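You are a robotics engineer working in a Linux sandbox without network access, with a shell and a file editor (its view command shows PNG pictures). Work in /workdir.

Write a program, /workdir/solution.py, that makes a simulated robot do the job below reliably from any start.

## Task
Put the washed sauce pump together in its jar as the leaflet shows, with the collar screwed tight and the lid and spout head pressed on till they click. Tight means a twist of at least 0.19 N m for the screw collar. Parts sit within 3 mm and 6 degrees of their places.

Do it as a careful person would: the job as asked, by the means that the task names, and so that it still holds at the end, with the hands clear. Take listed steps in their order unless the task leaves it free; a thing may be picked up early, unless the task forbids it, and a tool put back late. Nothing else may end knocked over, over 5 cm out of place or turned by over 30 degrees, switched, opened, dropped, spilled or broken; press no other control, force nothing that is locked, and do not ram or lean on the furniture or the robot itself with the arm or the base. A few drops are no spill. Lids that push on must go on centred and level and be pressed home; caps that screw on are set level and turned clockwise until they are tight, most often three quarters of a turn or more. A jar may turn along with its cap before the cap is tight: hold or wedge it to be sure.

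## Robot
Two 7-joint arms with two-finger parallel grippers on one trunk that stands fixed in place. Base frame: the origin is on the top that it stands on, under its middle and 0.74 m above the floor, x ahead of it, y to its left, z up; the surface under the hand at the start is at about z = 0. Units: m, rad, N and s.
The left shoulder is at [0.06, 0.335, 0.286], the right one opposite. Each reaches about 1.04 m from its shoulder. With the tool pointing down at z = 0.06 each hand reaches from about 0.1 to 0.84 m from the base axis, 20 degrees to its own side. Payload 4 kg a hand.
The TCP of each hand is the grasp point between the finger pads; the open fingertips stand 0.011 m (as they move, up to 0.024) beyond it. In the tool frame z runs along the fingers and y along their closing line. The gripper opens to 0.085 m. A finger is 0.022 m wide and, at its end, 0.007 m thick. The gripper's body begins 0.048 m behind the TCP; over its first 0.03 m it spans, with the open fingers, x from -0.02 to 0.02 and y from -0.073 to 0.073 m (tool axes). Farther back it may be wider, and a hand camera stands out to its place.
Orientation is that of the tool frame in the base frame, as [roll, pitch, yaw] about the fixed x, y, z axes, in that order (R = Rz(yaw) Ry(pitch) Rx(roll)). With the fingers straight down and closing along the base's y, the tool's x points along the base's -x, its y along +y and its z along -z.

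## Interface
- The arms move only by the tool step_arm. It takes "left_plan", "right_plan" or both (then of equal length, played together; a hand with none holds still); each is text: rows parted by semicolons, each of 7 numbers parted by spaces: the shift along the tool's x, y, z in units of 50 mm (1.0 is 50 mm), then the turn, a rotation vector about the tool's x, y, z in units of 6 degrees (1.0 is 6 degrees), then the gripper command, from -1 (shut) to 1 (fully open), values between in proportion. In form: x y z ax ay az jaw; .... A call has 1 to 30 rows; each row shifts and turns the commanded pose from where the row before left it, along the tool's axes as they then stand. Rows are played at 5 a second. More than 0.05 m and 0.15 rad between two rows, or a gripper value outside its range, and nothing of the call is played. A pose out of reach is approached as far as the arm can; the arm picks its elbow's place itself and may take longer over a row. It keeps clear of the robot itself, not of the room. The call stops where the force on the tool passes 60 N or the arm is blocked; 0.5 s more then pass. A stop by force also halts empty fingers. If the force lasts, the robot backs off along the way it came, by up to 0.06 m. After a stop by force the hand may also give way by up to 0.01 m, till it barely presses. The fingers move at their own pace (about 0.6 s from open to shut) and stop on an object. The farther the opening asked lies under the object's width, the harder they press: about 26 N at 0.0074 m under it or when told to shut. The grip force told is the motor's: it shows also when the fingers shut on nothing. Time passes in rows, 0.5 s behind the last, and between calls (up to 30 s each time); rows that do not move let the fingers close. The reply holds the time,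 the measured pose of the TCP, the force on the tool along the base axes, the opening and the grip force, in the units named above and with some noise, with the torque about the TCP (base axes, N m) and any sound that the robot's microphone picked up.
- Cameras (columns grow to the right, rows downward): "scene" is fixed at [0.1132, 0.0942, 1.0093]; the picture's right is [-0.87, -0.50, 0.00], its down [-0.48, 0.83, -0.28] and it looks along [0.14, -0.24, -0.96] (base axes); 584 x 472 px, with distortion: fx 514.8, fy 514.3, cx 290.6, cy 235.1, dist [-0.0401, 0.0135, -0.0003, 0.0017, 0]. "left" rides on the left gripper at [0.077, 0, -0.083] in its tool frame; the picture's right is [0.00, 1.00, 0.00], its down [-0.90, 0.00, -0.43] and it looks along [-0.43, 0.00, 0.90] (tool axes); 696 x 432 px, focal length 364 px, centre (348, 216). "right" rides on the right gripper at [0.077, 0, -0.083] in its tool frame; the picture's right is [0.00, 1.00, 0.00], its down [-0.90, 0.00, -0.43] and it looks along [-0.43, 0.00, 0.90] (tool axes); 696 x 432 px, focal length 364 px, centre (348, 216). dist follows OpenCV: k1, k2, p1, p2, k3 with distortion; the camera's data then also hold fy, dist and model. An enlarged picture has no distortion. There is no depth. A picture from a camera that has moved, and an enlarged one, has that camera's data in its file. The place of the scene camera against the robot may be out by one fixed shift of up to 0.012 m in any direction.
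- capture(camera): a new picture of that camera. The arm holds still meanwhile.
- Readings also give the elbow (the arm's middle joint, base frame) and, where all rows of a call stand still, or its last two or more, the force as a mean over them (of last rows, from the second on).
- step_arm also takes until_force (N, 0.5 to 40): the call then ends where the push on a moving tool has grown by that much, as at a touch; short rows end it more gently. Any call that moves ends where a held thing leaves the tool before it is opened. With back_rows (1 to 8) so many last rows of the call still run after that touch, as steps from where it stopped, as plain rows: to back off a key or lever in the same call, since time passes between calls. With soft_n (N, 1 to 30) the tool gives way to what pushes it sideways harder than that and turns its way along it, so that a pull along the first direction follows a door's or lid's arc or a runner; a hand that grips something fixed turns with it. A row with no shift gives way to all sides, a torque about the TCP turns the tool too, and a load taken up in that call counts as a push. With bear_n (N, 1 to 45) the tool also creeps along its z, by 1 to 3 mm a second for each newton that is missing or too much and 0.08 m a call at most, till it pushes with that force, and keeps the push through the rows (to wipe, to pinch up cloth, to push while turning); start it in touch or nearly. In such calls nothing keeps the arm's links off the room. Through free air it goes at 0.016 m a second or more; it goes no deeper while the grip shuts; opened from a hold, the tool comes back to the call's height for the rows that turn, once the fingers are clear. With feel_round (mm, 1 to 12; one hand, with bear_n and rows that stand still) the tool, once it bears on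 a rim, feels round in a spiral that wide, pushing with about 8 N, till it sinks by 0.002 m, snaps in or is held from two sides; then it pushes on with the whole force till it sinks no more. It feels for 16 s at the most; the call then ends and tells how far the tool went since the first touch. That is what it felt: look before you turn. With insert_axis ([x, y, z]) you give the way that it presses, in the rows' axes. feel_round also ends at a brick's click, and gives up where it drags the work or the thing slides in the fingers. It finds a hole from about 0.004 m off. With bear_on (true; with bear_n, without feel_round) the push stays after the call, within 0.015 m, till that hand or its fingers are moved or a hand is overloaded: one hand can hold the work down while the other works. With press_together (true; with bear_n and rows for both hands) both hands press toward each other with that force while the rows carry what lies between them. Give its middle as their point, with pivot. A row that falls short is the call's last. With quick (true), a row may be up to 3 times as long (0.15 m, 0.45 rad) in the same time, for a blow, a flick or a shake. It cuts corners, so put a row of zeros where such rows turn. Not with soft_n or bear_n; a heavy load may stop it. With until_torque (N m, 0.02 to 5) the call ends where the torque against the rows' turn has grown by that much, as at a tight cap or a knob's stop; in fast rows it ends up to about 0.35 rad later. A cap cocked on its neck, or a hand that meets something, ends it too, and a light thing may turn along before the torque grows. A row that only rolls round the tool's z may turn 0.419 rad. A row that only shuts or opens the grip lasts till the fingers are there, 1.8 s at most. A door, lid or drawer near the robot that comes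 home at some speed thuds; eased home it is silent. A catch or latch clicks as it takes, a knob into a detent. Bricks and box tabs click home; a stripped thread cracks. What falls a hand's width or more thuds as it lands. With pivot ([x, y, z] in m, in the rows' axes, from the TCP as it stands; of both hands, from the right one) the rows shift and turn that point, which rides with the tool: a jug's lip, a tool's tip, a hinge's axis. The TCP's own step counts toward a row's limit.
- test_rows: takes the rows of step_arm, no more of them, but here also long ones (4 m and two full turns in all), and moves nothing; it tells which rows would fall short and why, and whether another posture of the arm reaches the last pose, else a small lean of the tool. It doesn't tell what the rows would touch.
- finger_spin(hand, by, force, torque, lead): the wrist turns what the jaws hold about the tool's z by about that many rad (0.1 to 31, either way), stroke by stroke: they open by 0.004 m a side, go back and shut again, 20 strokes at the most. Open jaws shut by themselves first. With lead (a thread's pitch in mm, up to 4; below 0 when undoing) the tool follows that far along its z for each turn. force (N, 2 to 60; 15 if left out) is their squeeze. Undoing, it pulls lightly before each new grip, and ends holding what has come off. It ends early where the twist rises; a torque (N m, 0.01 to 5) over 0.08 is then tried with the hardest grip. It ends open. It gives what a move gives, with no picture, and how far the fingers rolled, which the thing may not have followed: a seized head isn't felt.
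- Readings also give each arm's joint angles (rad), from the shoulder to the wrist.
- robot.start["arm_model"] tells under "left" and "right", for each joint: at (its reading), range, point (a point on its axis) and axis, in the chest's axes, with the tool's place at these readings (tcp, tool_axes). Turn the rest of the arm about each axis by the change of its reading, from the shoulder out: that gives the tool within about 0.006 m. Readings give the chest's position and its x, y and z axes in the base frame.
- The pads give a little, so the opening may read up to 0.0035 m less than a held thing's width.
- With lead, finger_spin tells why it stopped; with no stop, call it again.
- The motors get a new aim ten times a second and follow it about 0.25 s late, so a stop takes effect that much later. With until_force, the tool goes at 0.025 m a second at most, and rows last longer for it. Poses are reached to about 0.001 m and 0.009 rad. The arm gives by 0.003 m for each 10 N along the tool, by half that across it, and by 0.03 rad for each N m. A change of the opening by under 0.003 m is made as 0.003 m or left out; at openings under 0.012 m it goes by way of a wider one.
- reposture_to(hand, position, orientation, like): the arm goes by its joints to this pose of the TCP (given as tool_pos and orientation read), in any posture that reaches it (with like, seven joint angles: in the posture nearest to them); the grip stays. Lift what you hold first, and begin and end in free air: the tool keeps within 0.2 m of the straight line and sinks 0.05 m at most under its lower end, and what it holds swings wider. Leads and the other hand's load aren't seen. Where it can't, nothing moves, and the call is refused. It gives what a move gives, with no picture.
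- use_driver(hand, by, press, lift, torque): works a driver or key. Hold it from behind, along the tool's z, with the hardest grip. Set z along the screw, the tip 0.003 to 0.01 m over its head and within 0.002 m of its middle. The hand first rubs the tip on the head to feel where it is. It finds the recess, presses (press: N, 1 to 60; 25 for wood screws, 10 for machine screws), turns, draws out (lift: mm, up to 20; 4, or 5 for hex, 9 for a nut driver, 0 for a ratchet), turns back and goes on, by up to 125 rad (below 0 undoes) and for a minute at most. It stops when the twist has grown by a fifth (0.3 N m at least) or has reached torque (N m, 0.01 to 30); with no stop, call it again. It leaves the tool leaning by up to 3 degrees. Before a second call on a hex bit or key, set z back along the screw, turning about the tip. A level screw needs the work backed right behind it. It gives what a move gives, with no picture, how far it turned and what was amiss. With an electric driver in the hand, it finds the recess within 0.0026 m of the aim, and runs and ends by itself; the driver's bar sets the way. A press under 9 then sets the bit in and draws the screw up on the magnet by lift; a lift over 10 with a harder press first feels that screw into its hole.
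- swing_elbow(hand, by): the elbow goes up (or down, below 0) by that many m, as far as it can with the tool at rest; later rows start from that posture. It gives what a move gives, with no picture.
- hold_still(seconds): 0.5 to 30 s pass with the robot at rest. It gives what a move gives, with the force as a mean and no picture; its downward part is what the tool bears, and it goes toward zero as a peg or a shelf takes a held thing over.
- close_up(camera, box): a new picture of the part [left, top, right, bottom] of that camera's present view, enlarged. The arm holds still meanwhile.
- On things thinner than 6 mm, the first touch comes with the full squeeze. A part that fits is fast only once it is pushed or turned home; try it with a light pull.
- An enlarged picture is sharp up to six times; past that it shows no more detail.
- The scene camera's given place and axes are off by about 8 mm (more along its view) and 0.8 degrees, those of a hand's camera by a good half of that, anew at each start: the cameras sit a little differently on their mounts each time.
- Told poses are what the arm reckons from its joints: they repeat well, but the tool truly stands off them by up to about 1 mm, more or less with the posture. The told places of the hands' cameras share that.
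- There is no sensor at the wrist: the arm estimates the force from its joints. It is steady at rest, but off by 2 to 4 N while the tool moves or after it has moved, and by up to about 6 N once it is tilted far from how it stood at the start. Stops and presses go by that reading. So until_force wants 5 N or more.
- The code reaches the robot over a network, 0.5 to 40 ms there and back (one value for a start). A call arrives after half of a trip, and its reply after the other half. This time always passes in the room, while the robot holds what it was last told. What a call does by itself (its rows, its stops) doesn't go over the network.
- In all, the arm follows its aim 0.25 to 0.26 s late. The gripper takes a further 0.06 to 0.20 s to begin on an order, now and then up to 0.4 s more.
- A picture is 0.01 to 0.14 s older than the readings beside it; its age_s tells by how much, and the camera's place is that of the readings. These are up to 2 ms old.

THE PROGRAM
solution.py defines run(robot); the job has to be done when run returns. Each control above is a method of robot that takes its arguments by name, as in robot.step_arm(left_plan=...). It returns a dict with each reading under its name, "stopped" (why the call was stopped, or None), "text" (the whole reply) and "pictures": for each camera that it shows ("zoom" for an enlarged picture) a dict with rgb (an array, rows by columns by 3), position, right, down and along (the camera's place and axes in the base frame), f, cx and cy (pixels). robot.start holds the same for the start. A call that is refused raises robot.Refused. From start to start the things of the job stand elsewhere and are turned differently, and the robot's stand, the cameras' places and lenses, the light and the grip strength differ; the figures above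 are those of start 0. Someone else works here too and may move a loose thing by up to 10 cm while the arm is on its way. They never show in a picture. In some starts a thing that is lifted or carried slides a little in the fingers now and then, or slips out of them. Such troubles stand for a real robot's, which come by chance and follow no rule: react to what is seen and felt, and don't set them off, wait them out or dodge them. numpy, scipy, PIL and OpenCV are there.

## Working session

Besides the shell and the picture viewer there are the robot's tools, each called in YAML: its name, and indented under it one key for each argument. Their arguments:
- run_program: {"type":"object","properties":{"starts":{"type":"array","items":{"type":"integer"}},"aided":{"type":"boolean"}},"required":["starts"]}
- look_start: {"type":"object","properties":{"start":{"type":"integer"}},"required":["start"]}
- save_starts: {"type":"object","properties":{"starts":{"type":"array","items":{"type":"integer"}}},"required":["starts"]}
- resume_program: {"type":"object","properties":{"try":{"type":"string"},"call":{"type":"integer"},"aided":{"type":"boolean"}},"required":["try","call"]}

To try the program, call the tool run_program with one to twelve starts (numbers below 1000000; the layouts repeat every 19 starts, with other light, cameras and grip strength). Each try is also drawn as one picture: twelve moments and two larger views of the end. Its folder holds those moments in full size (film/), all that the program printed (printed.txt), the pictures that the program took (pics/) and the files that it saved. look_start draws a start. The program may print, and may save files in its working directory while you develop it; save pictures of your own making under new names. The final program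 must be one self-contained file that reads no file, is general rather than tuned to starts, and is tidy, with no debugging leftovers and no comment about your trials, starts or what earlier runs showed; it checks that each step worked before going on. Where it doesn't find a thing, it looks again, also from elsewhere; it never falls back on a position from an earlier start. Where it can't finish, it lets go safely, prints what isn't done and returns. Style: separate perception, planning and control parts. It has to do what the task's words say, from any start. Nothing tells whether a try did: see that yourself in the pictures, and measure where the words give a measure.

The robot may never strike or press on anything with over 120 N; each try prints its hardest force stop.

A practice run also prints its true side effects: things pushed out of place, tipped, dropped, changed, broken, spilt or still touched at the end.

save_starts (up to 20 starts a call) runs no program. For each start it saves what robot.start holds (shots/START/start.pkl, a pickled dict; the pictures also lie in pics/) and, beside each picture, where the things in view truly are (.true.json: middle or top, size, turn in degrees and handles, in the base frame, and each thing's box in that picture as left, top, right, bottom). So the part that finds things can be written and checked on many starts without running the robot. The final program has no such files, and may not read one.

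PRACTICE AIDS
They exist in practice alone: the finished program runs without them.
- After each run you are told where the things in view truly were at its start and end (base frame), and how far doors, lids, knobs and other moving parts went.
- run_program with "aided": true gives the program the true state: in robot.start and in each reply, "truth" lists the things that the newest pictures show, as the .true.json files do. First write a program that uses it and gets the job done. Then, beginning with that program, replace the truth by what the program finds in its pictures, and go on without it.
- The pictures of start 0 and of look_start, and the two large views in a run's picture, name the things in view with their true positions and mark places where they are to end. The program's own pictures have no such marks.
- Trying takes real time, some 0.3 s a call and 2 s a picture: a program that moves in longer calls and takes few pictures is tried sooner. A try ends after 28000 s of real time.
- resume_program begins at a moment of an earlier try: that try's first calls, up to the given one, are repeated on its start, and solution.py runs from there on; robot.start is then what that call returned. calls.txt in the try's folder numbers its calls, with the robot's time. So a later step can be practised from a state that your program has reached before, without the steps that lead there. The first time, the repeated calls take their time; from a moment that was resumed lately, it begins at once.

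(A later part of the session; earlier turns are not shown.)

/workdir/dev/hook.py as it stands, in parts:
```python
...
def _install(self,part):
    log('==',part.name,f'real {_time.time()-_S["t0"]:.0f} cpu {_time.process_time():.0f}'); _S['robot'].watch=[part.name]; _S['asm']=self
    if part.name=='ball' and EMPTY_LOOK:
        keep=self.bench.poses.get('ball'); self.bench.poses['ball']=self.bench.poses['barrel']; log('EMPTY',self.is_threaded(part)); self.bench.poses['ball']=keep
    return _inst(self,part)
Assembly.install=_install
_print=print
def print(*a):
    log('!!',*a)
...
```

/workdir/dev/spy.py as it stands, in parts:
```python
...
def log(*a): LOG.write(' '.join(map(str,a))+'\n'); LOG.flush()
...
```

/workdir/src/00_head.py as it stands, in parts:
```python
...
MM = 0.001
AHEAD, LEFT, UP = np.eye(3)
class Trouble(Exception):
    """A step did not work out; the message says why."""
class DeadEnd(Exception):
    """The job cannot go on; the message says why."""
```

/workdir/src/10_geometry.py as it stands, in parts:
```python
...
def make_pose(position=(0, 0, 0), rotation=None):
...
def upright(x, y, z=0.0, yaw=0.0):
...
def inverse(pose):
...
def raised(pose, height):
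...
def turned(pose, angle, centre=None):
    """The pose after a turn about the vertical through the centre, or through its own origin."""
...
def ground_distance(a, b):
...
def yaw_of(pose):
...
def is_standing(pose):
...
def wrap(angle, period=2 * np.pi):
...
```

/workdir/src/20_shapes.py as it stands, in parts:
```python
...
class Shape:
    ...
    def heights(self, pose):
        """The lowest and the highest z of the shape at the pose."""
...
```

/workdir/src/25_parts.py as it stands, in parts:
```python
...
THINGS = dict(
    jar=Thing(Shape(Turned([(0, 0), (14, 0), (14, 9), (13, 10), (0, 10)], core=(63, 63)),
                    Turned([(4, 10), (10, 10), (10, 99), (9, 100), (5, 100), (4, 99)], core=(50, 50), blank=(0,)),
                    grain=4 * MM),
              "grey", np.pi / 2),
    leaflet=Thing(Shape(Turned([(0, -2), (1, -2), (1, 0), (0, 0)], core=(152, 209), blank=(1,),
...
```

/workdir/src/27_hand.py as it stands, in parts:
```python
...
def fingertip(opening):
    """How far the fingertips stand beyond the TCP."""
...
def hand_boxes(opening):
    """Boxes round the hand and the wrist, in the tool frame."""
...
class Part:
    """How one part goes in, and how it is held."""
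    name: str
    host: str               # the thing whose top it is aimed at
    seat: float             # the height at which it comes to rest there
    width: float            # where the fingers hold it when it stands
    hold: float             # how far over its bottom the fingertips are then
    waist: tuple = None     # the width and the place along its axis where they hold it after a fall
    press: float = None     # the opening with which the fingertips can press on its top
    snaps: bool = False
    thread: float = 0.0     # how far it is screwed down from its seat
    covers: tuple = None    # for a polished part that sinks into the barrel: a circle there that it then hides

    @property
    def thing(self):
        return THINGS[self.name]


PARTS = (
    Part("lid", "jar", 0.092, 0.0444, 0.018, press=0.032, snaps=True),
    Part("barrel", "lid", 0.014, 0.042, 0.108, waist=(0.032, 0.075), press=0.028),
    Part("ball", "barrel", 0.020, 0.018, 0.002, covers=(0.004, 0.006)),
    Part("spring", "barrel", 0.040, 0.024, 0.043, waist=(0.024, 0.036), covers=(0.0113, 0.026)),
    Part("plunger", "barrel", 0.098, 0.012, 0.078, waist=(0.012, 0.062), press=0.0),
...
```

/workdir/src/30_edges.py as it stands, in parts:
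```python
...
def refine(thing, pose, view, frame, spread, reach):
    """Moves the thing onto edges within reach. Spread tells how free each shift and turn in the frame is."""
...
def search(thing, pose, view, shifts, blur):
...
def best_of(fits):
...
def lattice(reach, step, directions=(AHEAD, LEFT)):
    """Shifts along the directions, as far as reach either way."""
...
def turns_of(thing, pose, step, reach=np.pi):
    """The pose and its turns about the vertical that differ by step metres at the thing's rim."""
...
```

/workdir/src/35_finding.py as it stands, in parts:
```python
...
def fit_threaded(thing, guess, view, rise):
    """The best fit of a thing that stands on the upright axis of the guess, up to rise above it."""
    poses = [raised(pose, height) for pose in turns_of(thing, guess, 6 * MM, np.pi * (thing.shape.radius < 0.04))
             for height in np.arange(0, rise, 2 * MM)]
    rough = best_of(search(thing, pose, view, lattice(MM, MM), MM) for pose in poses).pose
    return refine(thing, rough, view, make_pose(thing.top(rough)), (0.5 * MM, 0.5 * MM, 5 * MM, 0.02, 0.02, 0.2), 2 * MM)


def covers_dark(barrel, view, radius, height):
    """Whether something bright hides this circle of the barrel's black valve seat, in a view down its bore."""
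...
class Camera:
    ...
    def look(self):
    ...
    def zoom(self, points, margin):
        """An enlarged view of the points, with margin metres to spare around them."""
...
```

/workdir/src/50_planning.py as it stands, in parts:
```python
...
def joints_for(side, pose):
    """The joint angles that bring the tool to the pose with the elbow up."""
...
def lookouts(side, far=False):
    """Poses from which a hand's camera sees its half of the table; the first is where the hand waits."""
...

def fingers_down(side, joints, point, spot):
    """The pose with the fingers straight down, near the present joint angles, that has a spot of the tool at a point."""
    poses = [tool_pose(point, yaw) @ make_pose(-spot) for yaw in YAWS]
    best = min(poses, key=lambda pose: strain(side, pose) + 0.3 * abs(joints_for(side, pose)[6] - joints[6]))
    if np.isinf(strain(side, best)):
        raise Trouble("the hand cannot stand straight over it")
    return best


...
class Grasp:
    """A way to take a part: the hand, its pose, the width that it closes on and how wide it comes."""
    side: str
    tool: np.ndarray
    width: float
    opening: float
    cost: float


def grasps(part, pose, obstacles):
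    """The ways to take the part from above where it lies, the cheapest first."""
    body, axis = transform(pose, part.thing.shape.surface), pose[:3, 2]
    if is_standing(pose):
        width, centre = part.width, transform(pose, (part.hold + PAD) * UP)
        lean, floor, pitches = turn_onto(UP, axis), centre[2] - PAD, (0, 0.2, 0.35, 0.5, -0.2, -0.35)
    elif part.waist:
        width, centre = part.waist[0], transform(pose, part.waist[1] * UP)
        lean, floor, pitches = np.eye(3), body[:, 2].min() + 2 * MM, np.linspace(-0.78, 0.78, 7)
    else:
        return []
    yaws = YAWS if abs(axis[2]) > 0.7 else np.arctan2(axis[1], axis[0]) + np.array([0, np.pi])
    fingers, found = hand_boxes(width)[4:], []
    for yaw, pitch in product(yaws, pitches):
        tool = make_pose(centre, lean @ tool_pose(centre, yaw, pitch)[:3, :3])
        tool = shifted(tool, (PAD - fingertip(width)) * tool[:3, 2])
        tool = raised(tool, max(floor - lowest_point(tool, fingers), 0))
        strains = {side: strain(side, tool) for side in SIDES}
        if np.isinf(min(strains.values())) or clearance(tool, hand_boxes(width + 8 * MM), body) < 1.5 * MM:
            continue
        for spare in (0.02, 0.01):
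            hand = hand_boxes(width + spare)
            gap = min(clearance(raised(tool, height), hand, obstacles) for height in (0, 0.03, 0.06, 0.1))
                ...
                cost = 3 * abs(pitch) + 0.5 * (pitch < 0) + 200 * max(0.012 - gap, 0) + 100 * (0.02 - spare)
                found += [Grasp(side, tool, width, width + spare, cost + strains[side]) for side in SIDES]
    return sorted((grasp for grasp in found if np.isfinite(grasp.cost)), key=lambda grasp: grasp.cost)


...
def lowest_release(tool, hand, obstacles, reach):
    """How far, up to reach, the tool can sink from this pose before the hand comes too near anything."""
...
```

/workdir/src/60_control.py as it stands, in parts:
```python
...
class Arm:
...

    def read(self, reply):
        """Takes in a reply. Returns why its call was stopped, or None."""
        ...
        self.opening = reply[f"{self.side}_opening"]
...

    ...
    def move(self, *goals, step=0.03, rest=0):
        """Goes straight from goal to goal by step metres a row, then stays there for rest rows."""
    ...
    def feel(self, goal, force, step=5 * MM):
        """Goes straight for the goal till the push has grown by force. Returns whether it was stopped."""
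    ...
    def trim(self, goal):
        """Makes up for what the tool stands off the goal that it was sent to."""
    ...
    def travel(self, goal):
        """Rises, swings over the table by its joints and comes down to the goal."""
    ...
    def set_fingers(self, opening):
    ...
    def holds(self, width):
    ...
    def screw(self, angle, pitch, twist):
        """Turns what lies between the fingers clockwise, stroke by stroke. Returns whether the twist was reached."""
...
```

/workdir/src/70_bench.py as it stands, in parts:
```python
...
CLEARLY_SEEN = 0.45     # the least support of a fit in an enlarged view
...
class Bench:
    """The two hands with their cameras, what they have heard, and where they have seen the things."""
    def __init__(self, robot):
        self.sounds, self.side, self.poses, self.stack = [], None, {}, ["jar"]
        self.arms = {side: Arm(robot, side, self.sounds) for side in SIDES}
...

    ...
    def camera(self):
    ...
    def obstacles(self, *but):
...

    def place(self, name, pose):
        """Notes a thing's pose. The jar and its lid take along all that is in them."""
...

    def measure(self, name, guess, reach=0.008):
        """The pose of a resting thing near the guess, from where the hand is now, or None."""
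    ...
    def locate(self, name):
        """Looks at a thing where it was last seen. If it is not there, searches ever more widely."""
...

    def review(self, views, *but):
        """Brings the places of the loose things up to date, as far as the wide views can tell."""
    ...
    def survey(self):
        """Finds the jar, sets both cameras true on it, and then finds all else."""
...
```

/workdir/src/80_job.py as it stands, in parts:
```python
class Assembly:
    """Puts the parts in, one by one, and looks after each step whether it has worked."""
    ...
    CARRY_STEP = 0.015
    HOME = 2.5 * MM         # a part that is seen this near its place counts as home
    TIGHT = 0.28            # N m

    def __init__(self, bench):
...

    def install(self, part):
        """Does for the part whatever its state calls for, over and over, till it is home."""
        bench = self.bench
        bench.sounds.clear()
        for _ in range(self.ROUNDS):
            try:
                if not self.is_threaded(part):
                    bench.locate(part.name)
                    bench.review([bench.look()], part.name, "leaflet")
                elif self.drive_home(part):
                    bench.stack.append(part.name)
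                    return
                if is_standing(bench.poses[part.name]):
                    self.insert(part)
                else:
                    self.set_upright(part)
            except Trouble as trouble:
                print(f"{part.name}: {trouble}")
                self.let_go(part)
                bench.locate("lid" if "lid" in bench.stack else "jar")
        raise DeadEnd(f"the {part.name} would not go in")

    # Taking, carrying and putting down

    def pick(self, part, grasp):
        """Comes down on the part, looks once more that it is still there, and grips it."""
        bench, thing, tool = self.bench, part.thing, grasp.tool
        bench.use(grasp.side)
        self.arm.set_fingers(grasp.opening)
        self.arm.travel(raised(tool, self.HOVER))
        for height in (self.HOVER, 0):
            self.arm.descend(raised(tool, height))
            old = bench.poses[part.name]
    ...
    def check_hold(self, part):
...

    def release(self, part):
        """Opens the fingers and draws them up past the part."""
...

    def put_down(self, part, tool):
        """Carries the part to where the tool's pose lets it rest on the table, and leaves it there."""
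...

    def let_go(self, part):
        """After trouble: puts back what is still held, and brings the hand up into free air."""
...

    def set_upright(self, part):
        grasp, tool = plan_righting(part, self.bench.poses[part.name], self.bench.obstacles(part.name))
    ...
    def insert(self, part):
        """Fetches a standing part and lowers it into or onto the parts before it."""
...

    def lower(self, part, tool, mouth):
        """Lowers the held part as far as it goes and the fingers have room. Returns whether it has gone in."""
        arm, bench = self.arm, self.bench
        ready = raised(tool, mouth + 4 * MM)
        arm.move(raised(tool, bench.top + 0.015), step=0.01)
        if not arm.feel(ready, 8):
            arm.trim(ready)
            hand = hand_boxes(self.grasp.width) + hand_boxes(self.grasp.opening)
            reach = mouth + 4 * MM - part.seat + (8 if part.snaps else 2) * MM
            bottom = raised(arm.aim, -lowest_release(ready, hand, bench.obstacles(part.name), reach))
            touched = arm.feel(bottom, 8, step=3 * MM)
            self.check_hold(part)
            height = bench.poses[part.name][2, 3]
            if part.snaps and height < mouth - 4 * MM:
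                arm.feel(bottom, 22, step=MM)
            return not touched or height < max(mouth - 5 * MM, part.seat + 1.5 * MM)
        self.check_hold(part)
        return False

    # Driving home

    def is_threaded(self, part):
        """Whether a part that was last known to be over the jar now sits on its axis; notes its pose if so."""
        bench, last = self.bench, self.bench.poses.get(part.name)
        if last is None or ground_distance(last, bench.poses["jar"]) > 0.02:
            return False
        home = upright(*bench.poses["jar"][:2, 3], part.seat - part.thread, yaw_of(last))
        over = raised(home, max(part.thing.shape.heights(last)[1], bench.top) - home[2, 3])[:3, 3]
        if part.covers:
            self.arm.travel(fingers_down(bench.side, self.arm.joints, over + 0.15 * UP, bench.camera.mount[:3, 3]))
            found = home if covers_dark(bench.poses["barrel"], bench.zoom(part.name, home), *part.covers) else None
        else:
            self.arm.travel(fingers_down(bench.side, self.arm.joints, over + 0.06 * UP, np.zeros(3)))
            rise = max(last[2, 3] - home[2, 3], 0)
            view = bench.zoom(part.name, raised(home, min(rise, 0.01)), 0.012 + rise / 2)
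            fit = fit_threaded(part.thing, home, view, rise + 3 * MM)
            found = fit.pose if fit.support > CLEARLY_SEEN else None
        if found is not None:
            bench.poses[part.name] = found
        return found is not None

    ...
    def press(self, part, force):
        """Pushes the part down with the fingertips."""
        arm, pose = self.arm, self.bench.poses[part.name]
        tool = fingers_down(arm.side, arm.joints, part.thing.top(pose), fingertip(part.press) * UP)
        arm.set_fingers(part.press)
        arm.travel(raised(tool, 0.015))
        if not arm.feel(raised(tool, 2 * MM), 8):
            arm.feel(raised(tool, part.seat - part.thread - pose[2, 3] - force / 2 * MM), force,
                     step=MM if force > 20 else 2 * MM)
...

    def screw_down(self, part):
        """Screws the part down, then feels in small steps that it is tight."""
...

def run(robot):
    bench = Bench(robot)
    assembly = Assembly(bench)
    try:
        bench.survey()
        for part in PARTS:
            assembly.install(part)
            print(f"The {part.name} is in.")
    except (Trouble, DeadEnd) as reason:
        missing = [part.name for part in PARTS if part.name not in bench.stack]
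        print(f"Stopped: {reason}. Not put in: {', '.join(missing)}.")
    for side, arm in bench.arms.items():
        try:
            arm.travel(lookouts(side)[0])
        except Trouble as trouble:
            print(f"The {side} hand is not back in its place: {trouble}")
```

```bash
cd /workdir && python3 - <<'EOF'
p='src/80_job.py'; s=open(p).read()
def between(a,b): return s[s.index(a):s.index(b)]
s=s.replace('''    HOME = 2.5 * MM         # a part that is seen this near its place counts as home
''','''    HOME = 2 * MM           # a part that is seen or felt this near its seat counts as home
''')
s=s.replace(between('    def install(self, part):','    # Taking, carrying and putting down'),'''    def install(self, part):
        """Does for the part whatever its state calls for, over and over, till it is home."""
        self.bench.sounds.clear()
        troubled = False
        for _ in range(self.ROUNDS):
            try:
                if troubled:
                    self.let_go()
                    self.bench.locate_stack()
                troubled = False
                if self.advance(part):
                    return self.bench.add_to_stack(part)
            except Trouble as trouble:
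                print(f"{part.name}: {trouble}")
                troubled = True
        raise DeadEnd(f"the {part.name} would not go in")

    def advance(self, part):
        """Looks where the part is and takes it one step further. Returns whether it is home."""
        bench = self.bench
        if not bench.find_threaded(part):
            bench.locate(part.name)
            bench.review([bench.look()], part.name, "leaflet")
        elif self.drive_home(part):
            return True
        if is_standing(bench.poses[part.name]):
            self.insert(part)
        else:
            self.set_upright(part)
        return False

''')
s=s.replace(between('    def let_go(self, part):','    def set_upright'),'''    def let_go(self):
        """After trouble: puts back what is still held, and brings the hand up into free air."""
        if self.grasp and self.arm.holds(self.grasp.width):
            try:
                self.put_down(self.grasp.part, self.source)
            except Trouble as trouble:
                print(f"It cannot be put back: {trouble}")
        if self.grasp:
            self.open_fingers()
        self.arm.rise()

''')
s=s.replace(between('    def release(self, part):','    def put_down'),'''    def open_fingers(self):
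        grasp, self.grasp = self.grasp, None
        self.bench.poses[grasp.part.name] = self.arm.pose @ self.hold
        self.arm.set_fingers(grasp.opening)

    def release(self, part):
        """Opens the fingers and draws them up past the part."""
        self.open_fingers()
        top = part.thing.shape.heights(self.bench.poses[part.name])[1]
        self.arm.move(raised(self.arm.aim, max(top + self.HOVER - self.arm.aim[2, 3], 0.02)), step=self.CARRY_STEP)

''')
s=s.replace(between('    def lower(self, part, tool, mouth):','    def screw_down'),'''    def lower(self, part, tool, mouth):
        """Lowers the held part as far as it goes and the fingers have room. Returns whether it has gone in."""
        arm, bench = self.arm, self.bench
        ready = raised(tool, mouth + 4 * MM)
        arm.move(raised(tool, bench.top + 0.015), step=0.01)
        if self.meets(part, ready) is not None:
            return False
        arm.trim(ready)
        hand = hand_boxes(self.grasp.width) + hand_boxes(self.grasp.opening)
        reach = mouth + 4 * MM - part.seat + (8 if part.snaps else 2) * MM
        bottom = raised(arm.aim, -lowest_release(ready, hand, bench.obstacles(part.name), reach))
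        height = self.meets(part, bottom)
        for twist in (0.2, -0.4):
            if height is not None and part.seat + 0.01 < height < mouth - 5 * MM and not part.snaps:
                bottom, eased = turned(bottom, twist, bench.poses[part.name][:3, 3]), raised(arm.aim, 0.012)
                arm.move(eased, raised(bottom, eased[2, 3] - bottom[2, 3]), step=5 * MM)
                height = self.meets(part, bottom)
        gone_in = height is None or height < max(mouth - 5 * MM, part.seat + 1.5 * MM)
        if gone_in and part.snaps:
            arm.feel(bottom, 22, step=MM)
        return gone_in

    def meets(self, part, tool):
        """Feels its way to the tool's pose. Returns the height at which the held part is stopped, or None."""
        touched = self.arm.feel(tool, 8, step=3 * MM)
        self.check_hold(part)
        return self.bench.poses[part.name][2, 3] if touched else None

    # Driving home

    def awaits_click(self, part):
        """Whether the part has yet to click, or something has popped out again."""
        return self.bench.sounds[-1] == "pop" if self.bench.sounds else part.snaps

    def drive_home(self, part):
        """Presses or screws down a part that sits on the axis. Returns whether it is then home."""
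        pose, jar = self.bench.poses[part.name], self.bench.poses["jar"]
        if part.thread:
            self.screw_down(part)
        elif not part.snaps and pose[2, 3] < part.home + self.HOME:
            return True
        elif self.awaits_click(part) and abs(wrap(yaw_of(pose) - yaw_of(jar), np.pi / 2)) > self.SQUARE:
            return False
        height = self.press(part, 28 if part.snaps else 15)
        if self.awaits_click(part):
            height = self.press(part, 40)
        if part.thread and height > part.home + self.HOME:
            self.unscrew(part)
        return height < part.home + self.HOME and not self.awaits_click(part)

    def press(self, part, force):
        """Pushes the part down with the fingertips. Returns the height at which it is then felt to sit."""
        arm, pose = self.arm, self.bench.poses[part.name]
        tool = fingers_down(arm.side, arm.roll, part.thing.top(pose), fingertip(part.press) * UP)
        arm.set_fingers(part.press)
        arm.travel(raised(tool, 0.015))
        arm.feel(raised(tool, 5 * MM), 8)
        arm.feel(raised(tool, part.home - pose[2, 3] - force / 2 * MM), force, step=MM if force > 20 else 2 * MM)
        height = pose[2, 3] + arm.pose[2, 3] - tool[2, 3]
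        arm.move(raised(tool, 0.04))
        return height

    def come_round(self, part):
        """Brings the open fingers round a part that sits on the axis."""
        arm, pose = self.arm, self.bench.poses[part.name]
        tool = fingers_down(arm.side, 0, pose[:3, 3] + part.hold * UP, fingertip(part.width) * UP)
        arm.set_fingers(part.width + 0.016)
        arm.travel(tool)
        arm.trim(tool)

    def unscrew(self, part):
        """Undoes a part that has got tight too early, and leaves it loose on its neck."""
        self.come_round(part)
        self.arm.screw(-20, -3 * MM, 1.0)
        self.arm.set_fingers(part.width + 0.016)
        self.arm.move(raised(self.arm.aim, self.HOVER), step=self.CARRY_STEP)
        raise Trouble("it got tight before it was down")

''')
s=s.replace('''        arm, pose = self.arm, self.bench.poses[part.name]
        tool = fingers_down(arm.side, np.zeros(7), pose[:3, 3] + part.hold * UP, fingertip(part.width) * UP)
        arm.set_fingers(part.width + 0.016)
        arm.travel(tool)
        arm.trim(tool)
        if not any(''','''        arm = self.arm
        self.come_round(part)
        if not any(''')
s=s.replace('''    TIGHT = 0.28            # N m
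''','''    SQUARE = 0.07           # a part that is seen turned by less than this counts as square to the jar
    TIGHT = 0.28            # N m
''')
s=s.replace(s[s.index('def run(robot):'):],'''def run(robot):
    bench = Bench(robot)
    assembly = Assembly(bench)
    try:
        bench.survey()
        for part in PARTS:
            assembly.install(part)
            print(f"The {part.name} is in.")
    except (Trouble, DeadEnd) as reason:
        missing = [part.name for part in PARTS if part.name not in bench.stack]
        print(f"Stopped: {reason}. Not put in: {', '.join(missing)}.")
    try:
        assembly.let_go()
        bench.arm.travel(lookouts(bench.side)[0])
    except Trouble as trouble:
        print(f"The hand is not back in its place: {trouble}")
''')
open(p,'w').write(s)

p='src/70_bench.py'; s=open(p).read()
s=s.replace('''        self.sounds, self.side, self.poses, self.stack = [], None, {}, ["jar"]''','''        self.sounds, self.side, self.poses, self.stack = [], "right", {}, ["jar"]''')
s=s.replace(between('    def place(self, name, pose):','    def measure('),'''    def is_over_jar(self, name):
        return name in self.poses and ground_distance(self.poses[name], self.poses["jar"]) < 0.02

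    def place(self, name, pose):
        """Notes a thing's pose. The jar and its lid take along all that is in them."""
        if name in self.stack and name in self.poses:
            old = self.poses[name]
            quarter_turn = THINGS[name].period
            moved = upright(*pose[:2, 3], old[2, 3], yaw_of(old) + wrap(yaw_of(pose) - yaw_of(old), quarter_turn))
            self.poses.update({member: moved @ inverse(old) @ self.poses[member] for member in self.poses
                               if self.is_over_jar(member)})
        else:
            self.poses[name] = pose

    def add_to_stack(self, part):
        jar, yaw = self.poses["jar"], yaw_of(self.poses[part.name])
        self.poses[part.name] = upright(*jar[:2, 3], part.home, yaw - wrap(yaw - yaw_of(jar), np.pi / 2))
        self.stack.append(part.name)

''')
s=s.replace('''    def review(self, views, *but):''','''    def locate_stack(self):
        self.locate("lid" if "lid" in self.stack else "jar")

    def find_threaded(self, part):
        """Whether a part that was last known to be over the jar now sits on its axis; notes its pose if so."""
        if not self.is_over_jar(part.name):
            return False
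        roll = self.arm.roll
        pose = self.look_along_axis(part, roll)
        if pose is None:
            self.locate_stack()
            pose = self.look_along_axis(part, roll - np.copysign(np.pi / 2, roll))
        if pose is not None:
            self.poses[part.name] = pose
        return pose is not None

    def look_along_axis(self, part, roll):
        """The pose of the part on the jar's axis or in the barrel's bore, or None; seen with this roll of the wrist."""
        last = self.poses[part.name]
        home = upright(*self.poses["jar"][:2, 3], part.home, yaw_of(last))
        top = home[:3, 3] + (max(part.thing.shape.heights(last)[1], self.top) - part.home) * UP
        if part.covers:
            self.arm.travel(fingers_down(self.side, roll, top + 0.15 * UP, self.camera.mount[:3, 3]))
            return home if covers_dark(self.poses["barrel"], self.zoom(part.name, home), *part.covers) else None
        self.arm.travel(fingers_down(self.side, roll, top + 0.06 * UP, np.zeros(3)))
        rise = max(last[2, 3] - part.home, 0)
        view = self.zoom(part.name, raised(home, min(rise, 0.01)), 0.012 + rise / 2)
        fit = fit_threaded(part.thing, home, view, rise + 3 * MM)
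        return fit.pose if fit.support > CLEARLY_SEEN else None

    def review(self, views, *but):''')
open(p,'w').write(s)

p='src/50_planning.py'; s=open(p).read()
s=s.replace('''def fingers_down(side, joints, point, spot):
    """The pose with the fingers straight down, near the present joint angles, that has a spot of the tool at a point."""''','''def fingers_down(side, roll, point, spot):
    """The pose with the fingers straight down, and the wrist near this roll, that has a spot of the tool at a point."""''')
s=s.replace('abs(joints_for(side, pose)[6] - joints[6]))','abs(joints_for(side, pose)[6] - roll))')
s=s.replace('''    """A way to take a part: the hand, its pose, the width that it closes on and how wide it comes."""
    side: str''','''    """A way to take a part: the hand, its pose, the width that it closes on and how wide it comes."""
    part: Part
    side: str''')
s=s.replace('Grasp(side, tool,','Grasp(part, side, tool,')
open(p,'w').write(s)

p='src/60_control.py'; s=open(p).read()
s=s.replace('''    def read(self, reply):''','''    @property
    def roll(self):
        return self.joints[6]

    def read(self, reply):''')
open(p,'w').write(s)

p='src/27_hand.py'; s=open(p).read()
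s=s.replace('''        return THINGS[self.name]
''','''        return THINGS[self.name]

    @property
    def home(self):
        return self.seat - self.thread
''')
open(p,'w').write(s)

p='src/35_finding.py'; s=open(p).read()
s=s.replace('''    poses = [raised(pose, height) for pose in turns_of(thing, guess, 6 * MM, np.pi * (thing.shape.radius < 0.04))
             for height in np.arange(0, rise, 2 * MM)]
    rough = best_of(search(thing, pose, view, lattice(MM, MM), MM) for pose in poses).pose
    return refine(thing, rough, view, make_pose(thing.top(rough)), (0.5 * MM, 0.5 * MM, 5 * MM, 0.02, 0.02, 0.2), 2 * MM)
''','''    angles = np.linspace(-0.3, 0.3, 13) if thing.period else [0]
    poses = [raised(turned(guess, angle), height) for angle in angles for height in np.arange(0, rise, 2 * MM)]
    rough = best_of(search(thing, pose, view, lattice(MM, MM), MM) for pose in poses).pose
    spread = (0.5 * MM, 0.5 * MM, 5 * MM, 0.02, 0.02, 0.2)
    return refine(thing, rough, view, make_pose(thing.top(rough)), spread, 2 * MM)
''')
open(p,'w').write(s)

p='dev/hook.py'; s=open(p).read()
s=s.replace("log('EMPTY',self.is_threaded(part))","log('EMPTY',self.bench.look_along_axis(part,self.arm.roll) is not None)")
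s=s.replace("_print=print\n","""_press=Assembly.press
def _pr(self,part,force):
    h=_press(self,part,force); log(f'   F felt {part.name} force {force} off {(h-part.home)*1e3:.1f}'); return h
Assembly.press=_pr
_print=print
""")
open(p,'w').write(s)
EOF
grep -n "Grasp(" dev/*.py | head; python3 dev/build.py dev/spy.py dev/hook.py
```

```text
1854 lines
```

run_program:
  starts: [30,31,33,34,35,36,37,38,39,40,41,42]
  aided: true

```text
start 30: the program ran to its end; ended at 601 s after 257 calls; force stops 0; side effects: none; picture: runs/020_start30/film.png
truly, at the start (base frame, m): sauce jar middle [0.205, 0.094, 0.05], turned 9.0 degrees; pump barrel middle [0.326, -0.196, 0.061], turned -163.0 degrees; valve ball middle [0.425, -0.14, 0.009], turned -142.0 degrees; pump spring middle [0.095, -0.201, 0.029], turned -164.0 degrees; pump plunger middle [0.4, -0.204, 0.048], turned -77.0 degrees; guide bush middle [0.396, -0.052, 0.009], turned -80.0 degrees; portion ring middle [0.467, 0.027, 0.008], turned 123.0 degrees; jar lid middle [0.243, 0.316, 0.017], turned 160.0 degrees; screw collar middle [0.437, 0.205, 0.018], turned 78.0 degrees; spout head middle [0.38, 0.081, 0.016], turned -33.0 degrees; leaflet middle [0.638, 0.055, 0.133], turned -90.0 degrees; ball rest middle [0.259, -0.085, 0.01], turned -90.0 degrees
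truly, at the end (base frame, m): sauce jar middle [0.205, 0.094, 0.05], turned 9.0 degrees; pump barrel middle [0.404, -0.289, 0.019], turned -139.0 degrees; valve ball middle [0.425, -0.14, 0.009], turned -142.0 degrees; pump spring middle [0.095, -0.201, 0.029], turned -164.0 degrees; pump plunger middle [0.4, -0.204, 0.048], turned -77.0 degrees; guide bush middle [0.396, -0.052, 0.009], turned -80.0 degrees; portion ring middle [0.467, 0.027, 0.008], turned 123.0 degrees; jar lid middle [0.205, 0.094, 0.109], turned 99.0 degrees; screw collar middle [0.437, 0.205, 0.018], turned 78.0 degrees; spout head middle [0.38, 0.081, 0.016], turned -33.0 degrees
barrel: stopped in row 11 (right hand): the held thing left the tool; the commanded pose is now the measured one
barrel: neither hand can take it where it lies
barrel: neither hand can take it where it lies
barrel: neither hand can take it where it lies
barrel: neither hand can take it where it lies
barrel: neither hand can take it where it lies
barrel: neither hand can take it where it lies
barrel: neither hand can take it where it lies
barrel: neither hand can take it where it lies
barrel: neither hand can take it where it lies
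barrel: neither hand can take it where it lies
barrel: neither hand can take it where it lies
Stopped: the barrel would not go in. Not put in: barrel, ball, spring, plunger, bush, collar, ring, spout.

start 31: the simulator could not run this start; take another

start 33: the program ran to its end; ended at 1221 s after 591 calls; force stops 1, the hardest at 83 N; side effects: none; picture: runs/020_start33/film.png
truly, at the start (base frame, m): sauce jar middle [0.373, 0.006, 0.05], turned -106.0 degrees; pump barrel middle [0.534, -0.05, 0.061], turned -59.0 degrees; valve ball middle [0.26, -0.317, 0.009], turned 60.0 degrees; pump spring middle [0.23, -0.077, 0.029], turned -23.0 degrees; pump plunger middle [0.152, -0.083, 0.048], turned 56.0 degrees; guide bush middle [0.495, -0.301, 0.009], turned 118.0 degrees; portion ring middle [0.363, -0.39, 0.008], turned 131.0 degrees; jar lid middle [0.312, 0.233, 0.017], turned -95.0 degrees; screw collar middle [0.444, 0.402, 0.018], turned 87.0 degrees; spout head middle [0.483, 0.272, 0.016], turned -156.0 degrees; leaflet middle [0.688, 0.005, 0.133], turned -90.0 degrees; ball rest middle [0.309, -0.135, 0.01], turned -90.0 degrees
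truly, at the end (base frame, m): sauce jar middle [0.368, 0.014, 0.05], turned -107.0 degrees; pump barrel middle [0.45, 0.402, 0.061], turned 44.0 degrees; pump plunger middle [0.45, 0.403, 0.132], turned 89.0 degrees; portion ring middle [0.363, -0.39, 0.008], turned 131.0 degrees; jar lid middle [0.45, 0.403, 0.086], turned -46.0 degrees; screw collar middle [0.45, 0.403, 0.118], turned 75.0 degrees; spout head middle [0.483, 0.272, 0.016], turned -156.0 degrees
collar: it catches on the lid
It cannot be put back: stopped in row 16 (left hand): the force on the tool passed its limit at 83 N (the readings are from after the stop); the commanded pose is now the measured one
collar: neither hand can take it where it lies
Stopped: the lid is nowhere to be seen. Not put in: collar, ring, spout.

start 34: the simulator could not run this start; take another

start 35: the simulator could not run this start; take another

start 36: the program did not end by itself; ended at 187 s after 98 calls; force stops 0; side effects: none; picture: runs/020_start36/film.png
truly, at the start (base frame, m): sauce jar middle [0.363, 0.127, 0.05], turned -156.0 degrees; pump barrel middle [0.497, -0.033, 0.061], turned 18.0 degrees; valve ball middle [0.232, 0.195, 0.009], turned -68.0 degrees; pump spring middle [0.35, -0.355, 0.029], turned 26.0 degrees; pump plunger middle [0.386, -0.014, 0.048], turned 35.0 degrees; portion ring middle [0.51, 0.08, 0.008], turned 55.0 degrees; jar lid middle [0.465, 0.345, 0.017], turned 170.0 degrees; screw collar middle [0.519, 0.195, 0.018], turned -59.0 degrees; spout head middle [0.202, 0.36, 0.016], turned -56.0 degrees; ball rest middle [0.309, -0.085, 0.01], turned -90.0 degrees; leaflet middle [0.68, 0.04, 0.133], turned -91.0 degrees
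truly, at the end (base frame, m): sauce jar middle [0.363, 0.127, 0.05], turned -156.0 degrees; pump barrel middle [0.497, -0.033, 0.061], turned 18.0 degrees; valve ball middle [0.232, 0.195, 0.009], turned -68.0 degrees; pump spring middle [0.35, -0.355, 0.029], turned 26.0 degrees; pump plunger middle [0.386, -0.014, 0.048], turned 35.0 degrees; guide bush middle [0.193, -0.067, 0.009], turned -179.0 degrees; portion ring middle [0.51, 0.08, 0.008], turned 55.0 degrees; jar lid middle [0.465, 0.345, 0.017], turned 170.0 degrees; screw collar middle [0.519, 0.195, 0.018], turned -59.0 degrees; spout head middle [0.202, 0.36, 0.016], turned -56.0 degrees; ball rest middle [0.309, -0.085, 0.01], turned -90.0 degrees; leaflet middle [0.68, 0.04, 0.133], turned -91.0 degrees

start 37: the simulator could not run this start; take another

start 38: the program ran to its end; ended at 1199 s after 558 calls; force stops 0; side effects: none; picture: runs/020_start38/film.png
truly, at the start (base frame, m): sauce jar middle [0.41, -0.096, 0.05], turned -88.0 degrees; pump barrel middle [0.349, -0.364, 0.061], turned -33.0 degrees; valve ball middle [0.395, 0.048, 0.009], turned 100.0 degrees; pump spring middle [0.468, -0.237, 0.029], turned -12.0 degrees; pump plunger middle [0.18, -0.252, 0.048], turned 142.0 degrees; guide bush middle [0.191, -0.399, 0.009], turned 133.0 degrees; portion ring middle [0.222, -0.081, 0.008], turned -18.0 degrees; jar lid middle [0.241, 0.066, 0.017], turned -13.0 degrees; screw collar middle [0.415, 0.256, 0.018], turned -153.0 degrees; spout head middle [0.417, 0.107, 0.016], turned -77.0 degrees; leaflet middle [0.677, -0.12, 0.133], turned -88.0 degrees; ball rest middle [0.309, -0.235, 0.01], turned -90.0 degrees
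truly, at the end (base frame, m): sauce jar middle [0.41, -0.096, 0.05], turned -88.0 degrees; pump plunger middle [0.411, -0.096, 0.146], turned 166.0 degrees; portion ring middle [0.411, -0.096, 0.158], turned -50.0 degrees; jar lid middle [0.41, -0.096, 0.109], turned 2.0 degrees; screw collar middle [0.41, -0.096, 0.132], turned -179.0 degrees; spout head middle [0.376, -0.102, 0.196], turned -80.0 degrees; ball rest middle [0.309, -0.235, 0.01], turned -90.0 degrees

start 39: the simulator could not run this start; take another

start 40: the simulator could not run this start; take another

start 41: the simulator could not run this start; take another

start 42: the simulator could not run this start; take another
```

```bash
cd /workdir; free -m; nproc; ls runs | grep 020; for d in runs/020*; do echo $d $(wc -l < $d/log.txt) "$(tail -1 $d/log.txt | cut -c1-150)"; done; cat runs/020_start36/printed.txt | tail -5; df -h /workdir | tail -1; du -sh runs; cat /sys/fs/cgroup/memory.max /sys/fs/cgroup/memory.events 2>/dev/null
```

```text
               total        used        free      shared  buff/cache   available
Mem:            3984         310        3729          13         137        3673
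Swap:              0           0           0
2
020_start30
020_start31
020_start33
020_start34
020_start35
020_start36
020_start37
020_start38
020_start39
020_start40
020_start41
020_start42
runs/020_start30 361 == end real 2218 cpu 256
runs/020_start31 93 == lid real 2102 cpu 240
runs/020_start33 651 == end real 2570 cpu 306
runs/020_start34 101    F scan barrel views 8 0.63 err 0.5 -0.5 0.3 tilt 0.0/0 ; 0.12 err 239.5 344.0 -0.1 tilt 0.1/0 cpu 1.9
runs/020_start35 86    F scan leaflet views 8 0.58 err 2.5 -6.7 -0.5 tilt 0.0/0 dyaw -0.4 ; 0.46 err -4.1 -106.1 -0.5 tilt 0.0/0 dyaw -0.2 cpu 127.7
runs/020_start36 82   97 hold r t186.6 p 362.5 127.9 168.6 F 0.5 0.8 -1.1 Tz 0.150 w 85.2 g 0    
runs/020_start37 113 == lid real 2109 cpu 253
runs/020_start38 614 == end real 2549 cpu 266
runs/020_start39 98 == lid real 2102 cpu 250
runs/020_start40 86   108 hold l t254.4 p 330.1 99.6 380.3 F -2.1 0.6 -0.2 Tz 0.080 w 85.2 g 0    
runs/020_start41 99 == lid real 2093 cpu 247
runs/020_start42 86    F scan leaflet views 8 0.56 err 2.4 -0.5 -0.5 tilt 0.1/0 dyaw 0.2 ; 0.46 err 7.5 113.3 -1.3 tilt 0.4/0 dyaw 0.3 cpu 2.0
/dev/vda        252G  3.1G   79G   4% /
1.7G	runs
```

```bash
cd /workdir && python3 dev/show.py 020 33 'collar' | cut -c1-230 | head -70
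```

```text
== collar real 2296 cpu 244
  353 step r t739.5 p 372.4 5.5 320.4 F 0.6 -1.4 -0.3 Tz 0.040 w 18.0 g 0  collar:444 402 18 y87 t0
  354 repo r t743.5 p 329.9 -440.1 379.7 F -0.7 0.6 0.6 Tz 0.130 w 18.0 g 0  collar:444 402 18 y87 t0
  355 repo l t745.0 p 445.3 403.3 319.7 F -0.3 1.5 -0.4 Tz 0.000 w 31.6 g 0  collar:444 402 18 y87 t0
  356 hold l t746.0 p 444.8 403.8 319.7 F 0.7 1.1 0.3 Tz 0.000 w 31.6 g 0  collar:444 402 18 y87 t0
   F fit_resting collar pic 357 sup 0.85 d -0.6 -0.1 0.0 err -0.1 0.7 0.0 tilt 0.1/0 cpu 0.1
   F rate spout 0.60 cpu 0.1
   F rate ring - cpu 0.0
   F rate rest - cpu 0.0
   F plan_insertion collar left pitch 0.00/0.00 cost 0.01 open 0.076 to [0.373 0.006 0.214] cpu 1.1
  359 step l t749.3 p 444.8 403.8 319.7 F 0.9 1.1 0.4 Tz 0.000 w 76.0 g 0  collar:444 402 18 y87 t0
  360 repo l t753.7 p 444.0 402.3 320.2 F -0.4 1.3 -0.9 Tz -0.080 w 76.0 g 0  collar:444 402 18 y87 t0
  361 step l t755.0 p 443.2 402.3 199.4 F 0.1 0.8 1.2 Tz -0.180 w 76.0 g 0  collar:444 402 18 y87 t0
  362 step l t760.0 p 444.1 402.3 90.0 F 0.8 0.1 -0.9 Tz 0.090 w 76.0 g 0 {'until_force': 10} collar:444 402 18 y87 t0
  363 hold l t761.0 p 444.3 402.3 90.3 F 0.8 0.2 -0.9 Tz 0.090 w 76.0 g 0  collar:444 402 18 y87 t0
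   F fit_resting collar pic 364 sup 0.81 d -0.2 -0.4 0.7 err -0.4 0.3 0.7 tilt 0.0/0 cpu 0.1
  365 step l t763.8 p 443.6 402.2 39.9 F 1.1 0.5 -0.1 Tz 0.060 w 76.0 g 0 {'until_force': 10} collar:444 402 18 y87 t0
  366 hold l t764.8 p 444.0 402.3 40.3 F 1.0 0.7 -0.3 Tz 0.060 w 76.0 g 0  collar:444 402 18 y87 t0
   F fit_resting collar pic 367 sup 0.80 d 0.1 -0.1 0.2 err -0.2 0.2 0.9 tilt 0.1/0 cpu 0.1
  368 step l t765.6 p 443.9 402.3 40.3 F 1.0 0.7 -0.2 Tz 0.060 w 76.0 g 0  collar:444 402 18 y87 t0
  369 step l t767.5 p 443.9 402.3 40.4 F 1.4 0.5 -0.5 Tz 0.040 w 57.6 g 28  collar:444 402 18 y87 t0
  370 hold l t768.6 p 443.9 402.3 40.4 F 1.5 0.5 -0.6 Tz 0.040 w 57.6 g 29  collar:444 402 18 y87 t0
  371 step l t775.1 p 409.8 211.7 283.1 F 0.4 1.8 -1.7 Tz -0.100 w 57.6 g 28  collar:410 212 261 y54 t0
  372 step l t778.6 p 372.4 5.8 283.4 F 0.2 2.3 -1.1 Tz -0.240 w 57.6 g 28  collar:372 6 261 y22 t0
  373 hold l t779.6 p 372.7 6.2 283.6 F 0.3 2.2 -1.0 Tz -0.230 w 57.6 g 28  collar:372 6 261 y22 t0
   F fit_held collar pic 374 sup 0.71 d 0.0 0.1 0.0 err 0.7 0.3 1.2 tilt 0.4/0 cpu 0.2
   F fit_resting lid pic 375 sup 0.78 d 0.8 -0.2 0.4 err 0.8 -0.2 -0.6 tilt 0.1/0 dyaw -0.2 cpu 0.3
  376 step l t781.6 p 373.5 6.3 248.7 F -0.1 0.8 -0.8 Tz 0.000 w 57.6 g 28  collar:373 6 227 y22 t0
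  377 step l t787.5 p 373.3 6.6 170.2 F 1.5 0.7 -0.1 Tz -0.100 w 57.6 g 28 {'until_force': 8} collar:373 7 148 y22 t0
  378 hold l t788.5 p 373.5 6.5 170.6 F 1.5 0.9 0.1 Tz -0.110 w 57.6 g 28  collar:373 6 148 y22 t0
  379 step l t789.2 p 373.5 5.4 169.2 F 1.4 1.5 -0.9 Tz 0.010 w 57.6 g 28  collar:373 5 147 y22 t0
  380 hold l t790.2 p 373.5 5.5 169.4 F 1.3 1.5 -0.9 Tz 0.010 w 57.6 g 28  collar:373 6 147 y22 t0
  381 step l t791.0 p 374.7 5.4 169.2 F -0.1 0.2 -2.1 Tz -0.110 w 57.6 g 28  collar:374 6 147 y22 t0
  382 step l t792.1 p 373.8 5.8 164.6 F 1.0 2.8 0.5 Tz -0.080 w 57.6 g 28 {'until_force': 8} collar:373 6 142 y22 t0 STOP touch
      ** slid collar [0.1 0.9 1.4] tilt 0 2 Fz -2.6 z 0.2848
      ** moved ball [0.374, 0.006, 0.03] 98.0 10 -> [0.372, 0.008, 0.03] 96.0 13
  383 step l t794.2 p 374.9 5.9 284.8 F 0.4 1.1 -2.6 Tz -0.050 w 56.4 g 25  collar:374 5 261 y16 t2
  384 hold l t795.2 p 374.8 6.1 284.6 F -0.1 1.6 -2.6 Tz -0.050 w 56.4 g 25  collar:374 6 261 y16 t2
   F fit_held collar pic 385 sup 0.73 d 0.0 -0.2 -1.2 err 0.6 0.0 1.0 tilt 1.7/2 cpu 0.2
   F fit_resting lid pic 386 sup 0.82 d -1.0 1.6 1.0 err 0.9 0.4 -0.0 tilt 0.1/0 dyaw -0.2 cpu 0.3
  387 step l t797.1 p 374.4 7.7 250.2 F -0.3 0.3 -0.9 Tz 0.100 w 56.4 g 26  collar:374 8 227 y16 t1
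  388 step l t803.1 p 374.1 6.9 171.3 F 0.4 0.8 -0.3 Tz -0.060 w 56.4 g 25 {'until_force': 8} collar:373 7 148 y16 t1
  389 hold l t804.1 p 374.3 6.8 171.7 F 0.4 0.8 -0.1 Tz -0.060 w 56.4 g 25  collar:374 7 148 y16 t1
      ** slid collar [-0.4 -0.5 -0.4] tilt 2 0 Fz -0.7 z 0.1704
  390 step l t804.8 p 373.1 6.5 170.4 F 0.8 1.0 -0.7 Tz -0.070 w 56.4 g 26  collar:372 7 147 y16 t0
  391 hold l t805.8 p 373.2 6.5 170.6 F 0.8 1.0 -0.8 Tz -0.070 w 56.4 g 25  collar:372 7 147 y16 t0
  392 step l t806.5 p 373.0 7.6 170.5 F 0.9 1.8 -0.4 Tz -0.090 w 56.4 g 25  collar:373 8 147 y16 t0
  393 step l t807.9 p 372.6 6.8 166.0 F 0.2 1.9 0.9 Tz 0.050 w 55.9 g 24 {'until_force': 8} collar:372 7 142 y15 t0 STOP touch
      ** moved jar [0.372, 0.007, 0.05] -107.0 0 -> [0.37, 0.012, 0.05] -107.0 0
      ** moved barrel [0.373, 0.007, 0.076] -16.0 0 -> [0.37, 0.011, 0.076] -15.0 0
      ** moved ball [0.372, 0.008, 0.03] 96.0 13 -> [0.37, 0.011, 0.03] 97.0 5
      ** moved spring [0.373, 0.007, 0.07] -47.0 0 -> [0.371, 0.011, 0.07] -46.0 0
      ** moved plunger [0.373, 0.007, 0.147] 28.0 0 -> [0.37, 0.012, 0.147] 30.0 0
      ** moved bush [0.373, 0.007, 0.138] 143.0 0 -> [0.37, 0.011, 0.138] 135.0 0
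      ** moved lid [0.372, 0.007, 0.11] -106.0 0 -> [0.37, 0.012, 0.11] -106.0 0
  394 step l t810.0 p 374.0 7.4 284.8 F 1.3 2.3 -0.8 Tz 0.040 w 55.9 g 24  collar:374 8 261 y15 t1
  395 hold l t811.0 p 374.0 7.3 284.3 F 1.4 2.2 -0.8 Tz 0.040 w 55.9 g 25  collar:374 7 261 y15 t1
   F fit_held collar pic 396 sup 0.73 d 0.3 -0.3 -0.2 err -0.2 0.6 0.5 tilt 0.5/1 cpu 0.2
   F fit_resting lid pic 397 sup 0.78 d -2.6 4.4 1.0 err 0.3 -0.1 0.0 tilt 0.1/0 dyaw -0.1 cpu 0.3
  398 step l t812.6 p 371.7 11.9 284.9 F 0.6 0.2 -0.9 Tz 0.060 w 55.9 g 25  collar:371 12 261 y15 t0
  399 hold l t813.6 p 371.6 11.8 284.6 F 1.2 0.6 -1.2 Tz 0.080 w 55.9 g 24  collar:371 12 261 y15 t0
   F fit_held collar pic 400 sup 0.72 d 0.0 -0.0 0.0 err 0.4 0.3 0.8 tilt 0.0/0 cpu 0.2
   F fit_resting lid pic 401 sup 0.79 d 0.3 -0.0 0.3 err 0.6 -0.1 -0.7 tilt 0.1/0 dyaw -0.1 cpu 0.3
  402 step l t815.5 p 371.9 12.3 249.6 F 0.8 1.1 -1.1 Tz -0.040 w 55.9 g 24  collar:371 12 226 y15 t0
  403 step l t821.4 p 372.1 12.7 171.2 F 0.6 1.1 -0.2 Tz 0.050 w 55.9 g 25 {'until_force': 8} collar:372 13 148 y15 t0
  404 hold l t822.4 p 372.0 12.7 171.4 F 0.6 1.2 -0.2 Tz 0.050 w 55.9 g 25  collar:372 13 148 y15 t0
  405 step l t823.1 p 371.1 11.7 171.3 F 0.1 1.6 -1.2 Tz 0.040 w 55.9 g 24  collar:371 12 148 y15 t0
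  406 hold l t824.1 p 371.1 11.8 171.2 F 0.2 1.5 -1.3 Tz 0.030 w 55.9 g 25  collar:371 12 148 y15 t0
  407 step l t824.8 p 370.1 11.7 170.1 F 2.2 0.9 -1.1 Tz 0.040 w 55.9 g 24  collar:370 12 147 y15 t0
  408 step l t826.2 p 370.1 11.2 165.9 F 0.1 0.6 -0.3 Tz -0.020 w 55.9 g 24 {'until_force': 8} collar:370 12 142 y15 t0 STOP touchTraceback (most recent call last):
  File "/workdir/dev/show.py", line 10, in <module>
    if on and (re.search(pat,l) or l.startswith('==')): print(l[:330])
                                                        ~~~~~^^^^^^^^^
BrokenPipeError: [Errno 32] Broken pipe
```

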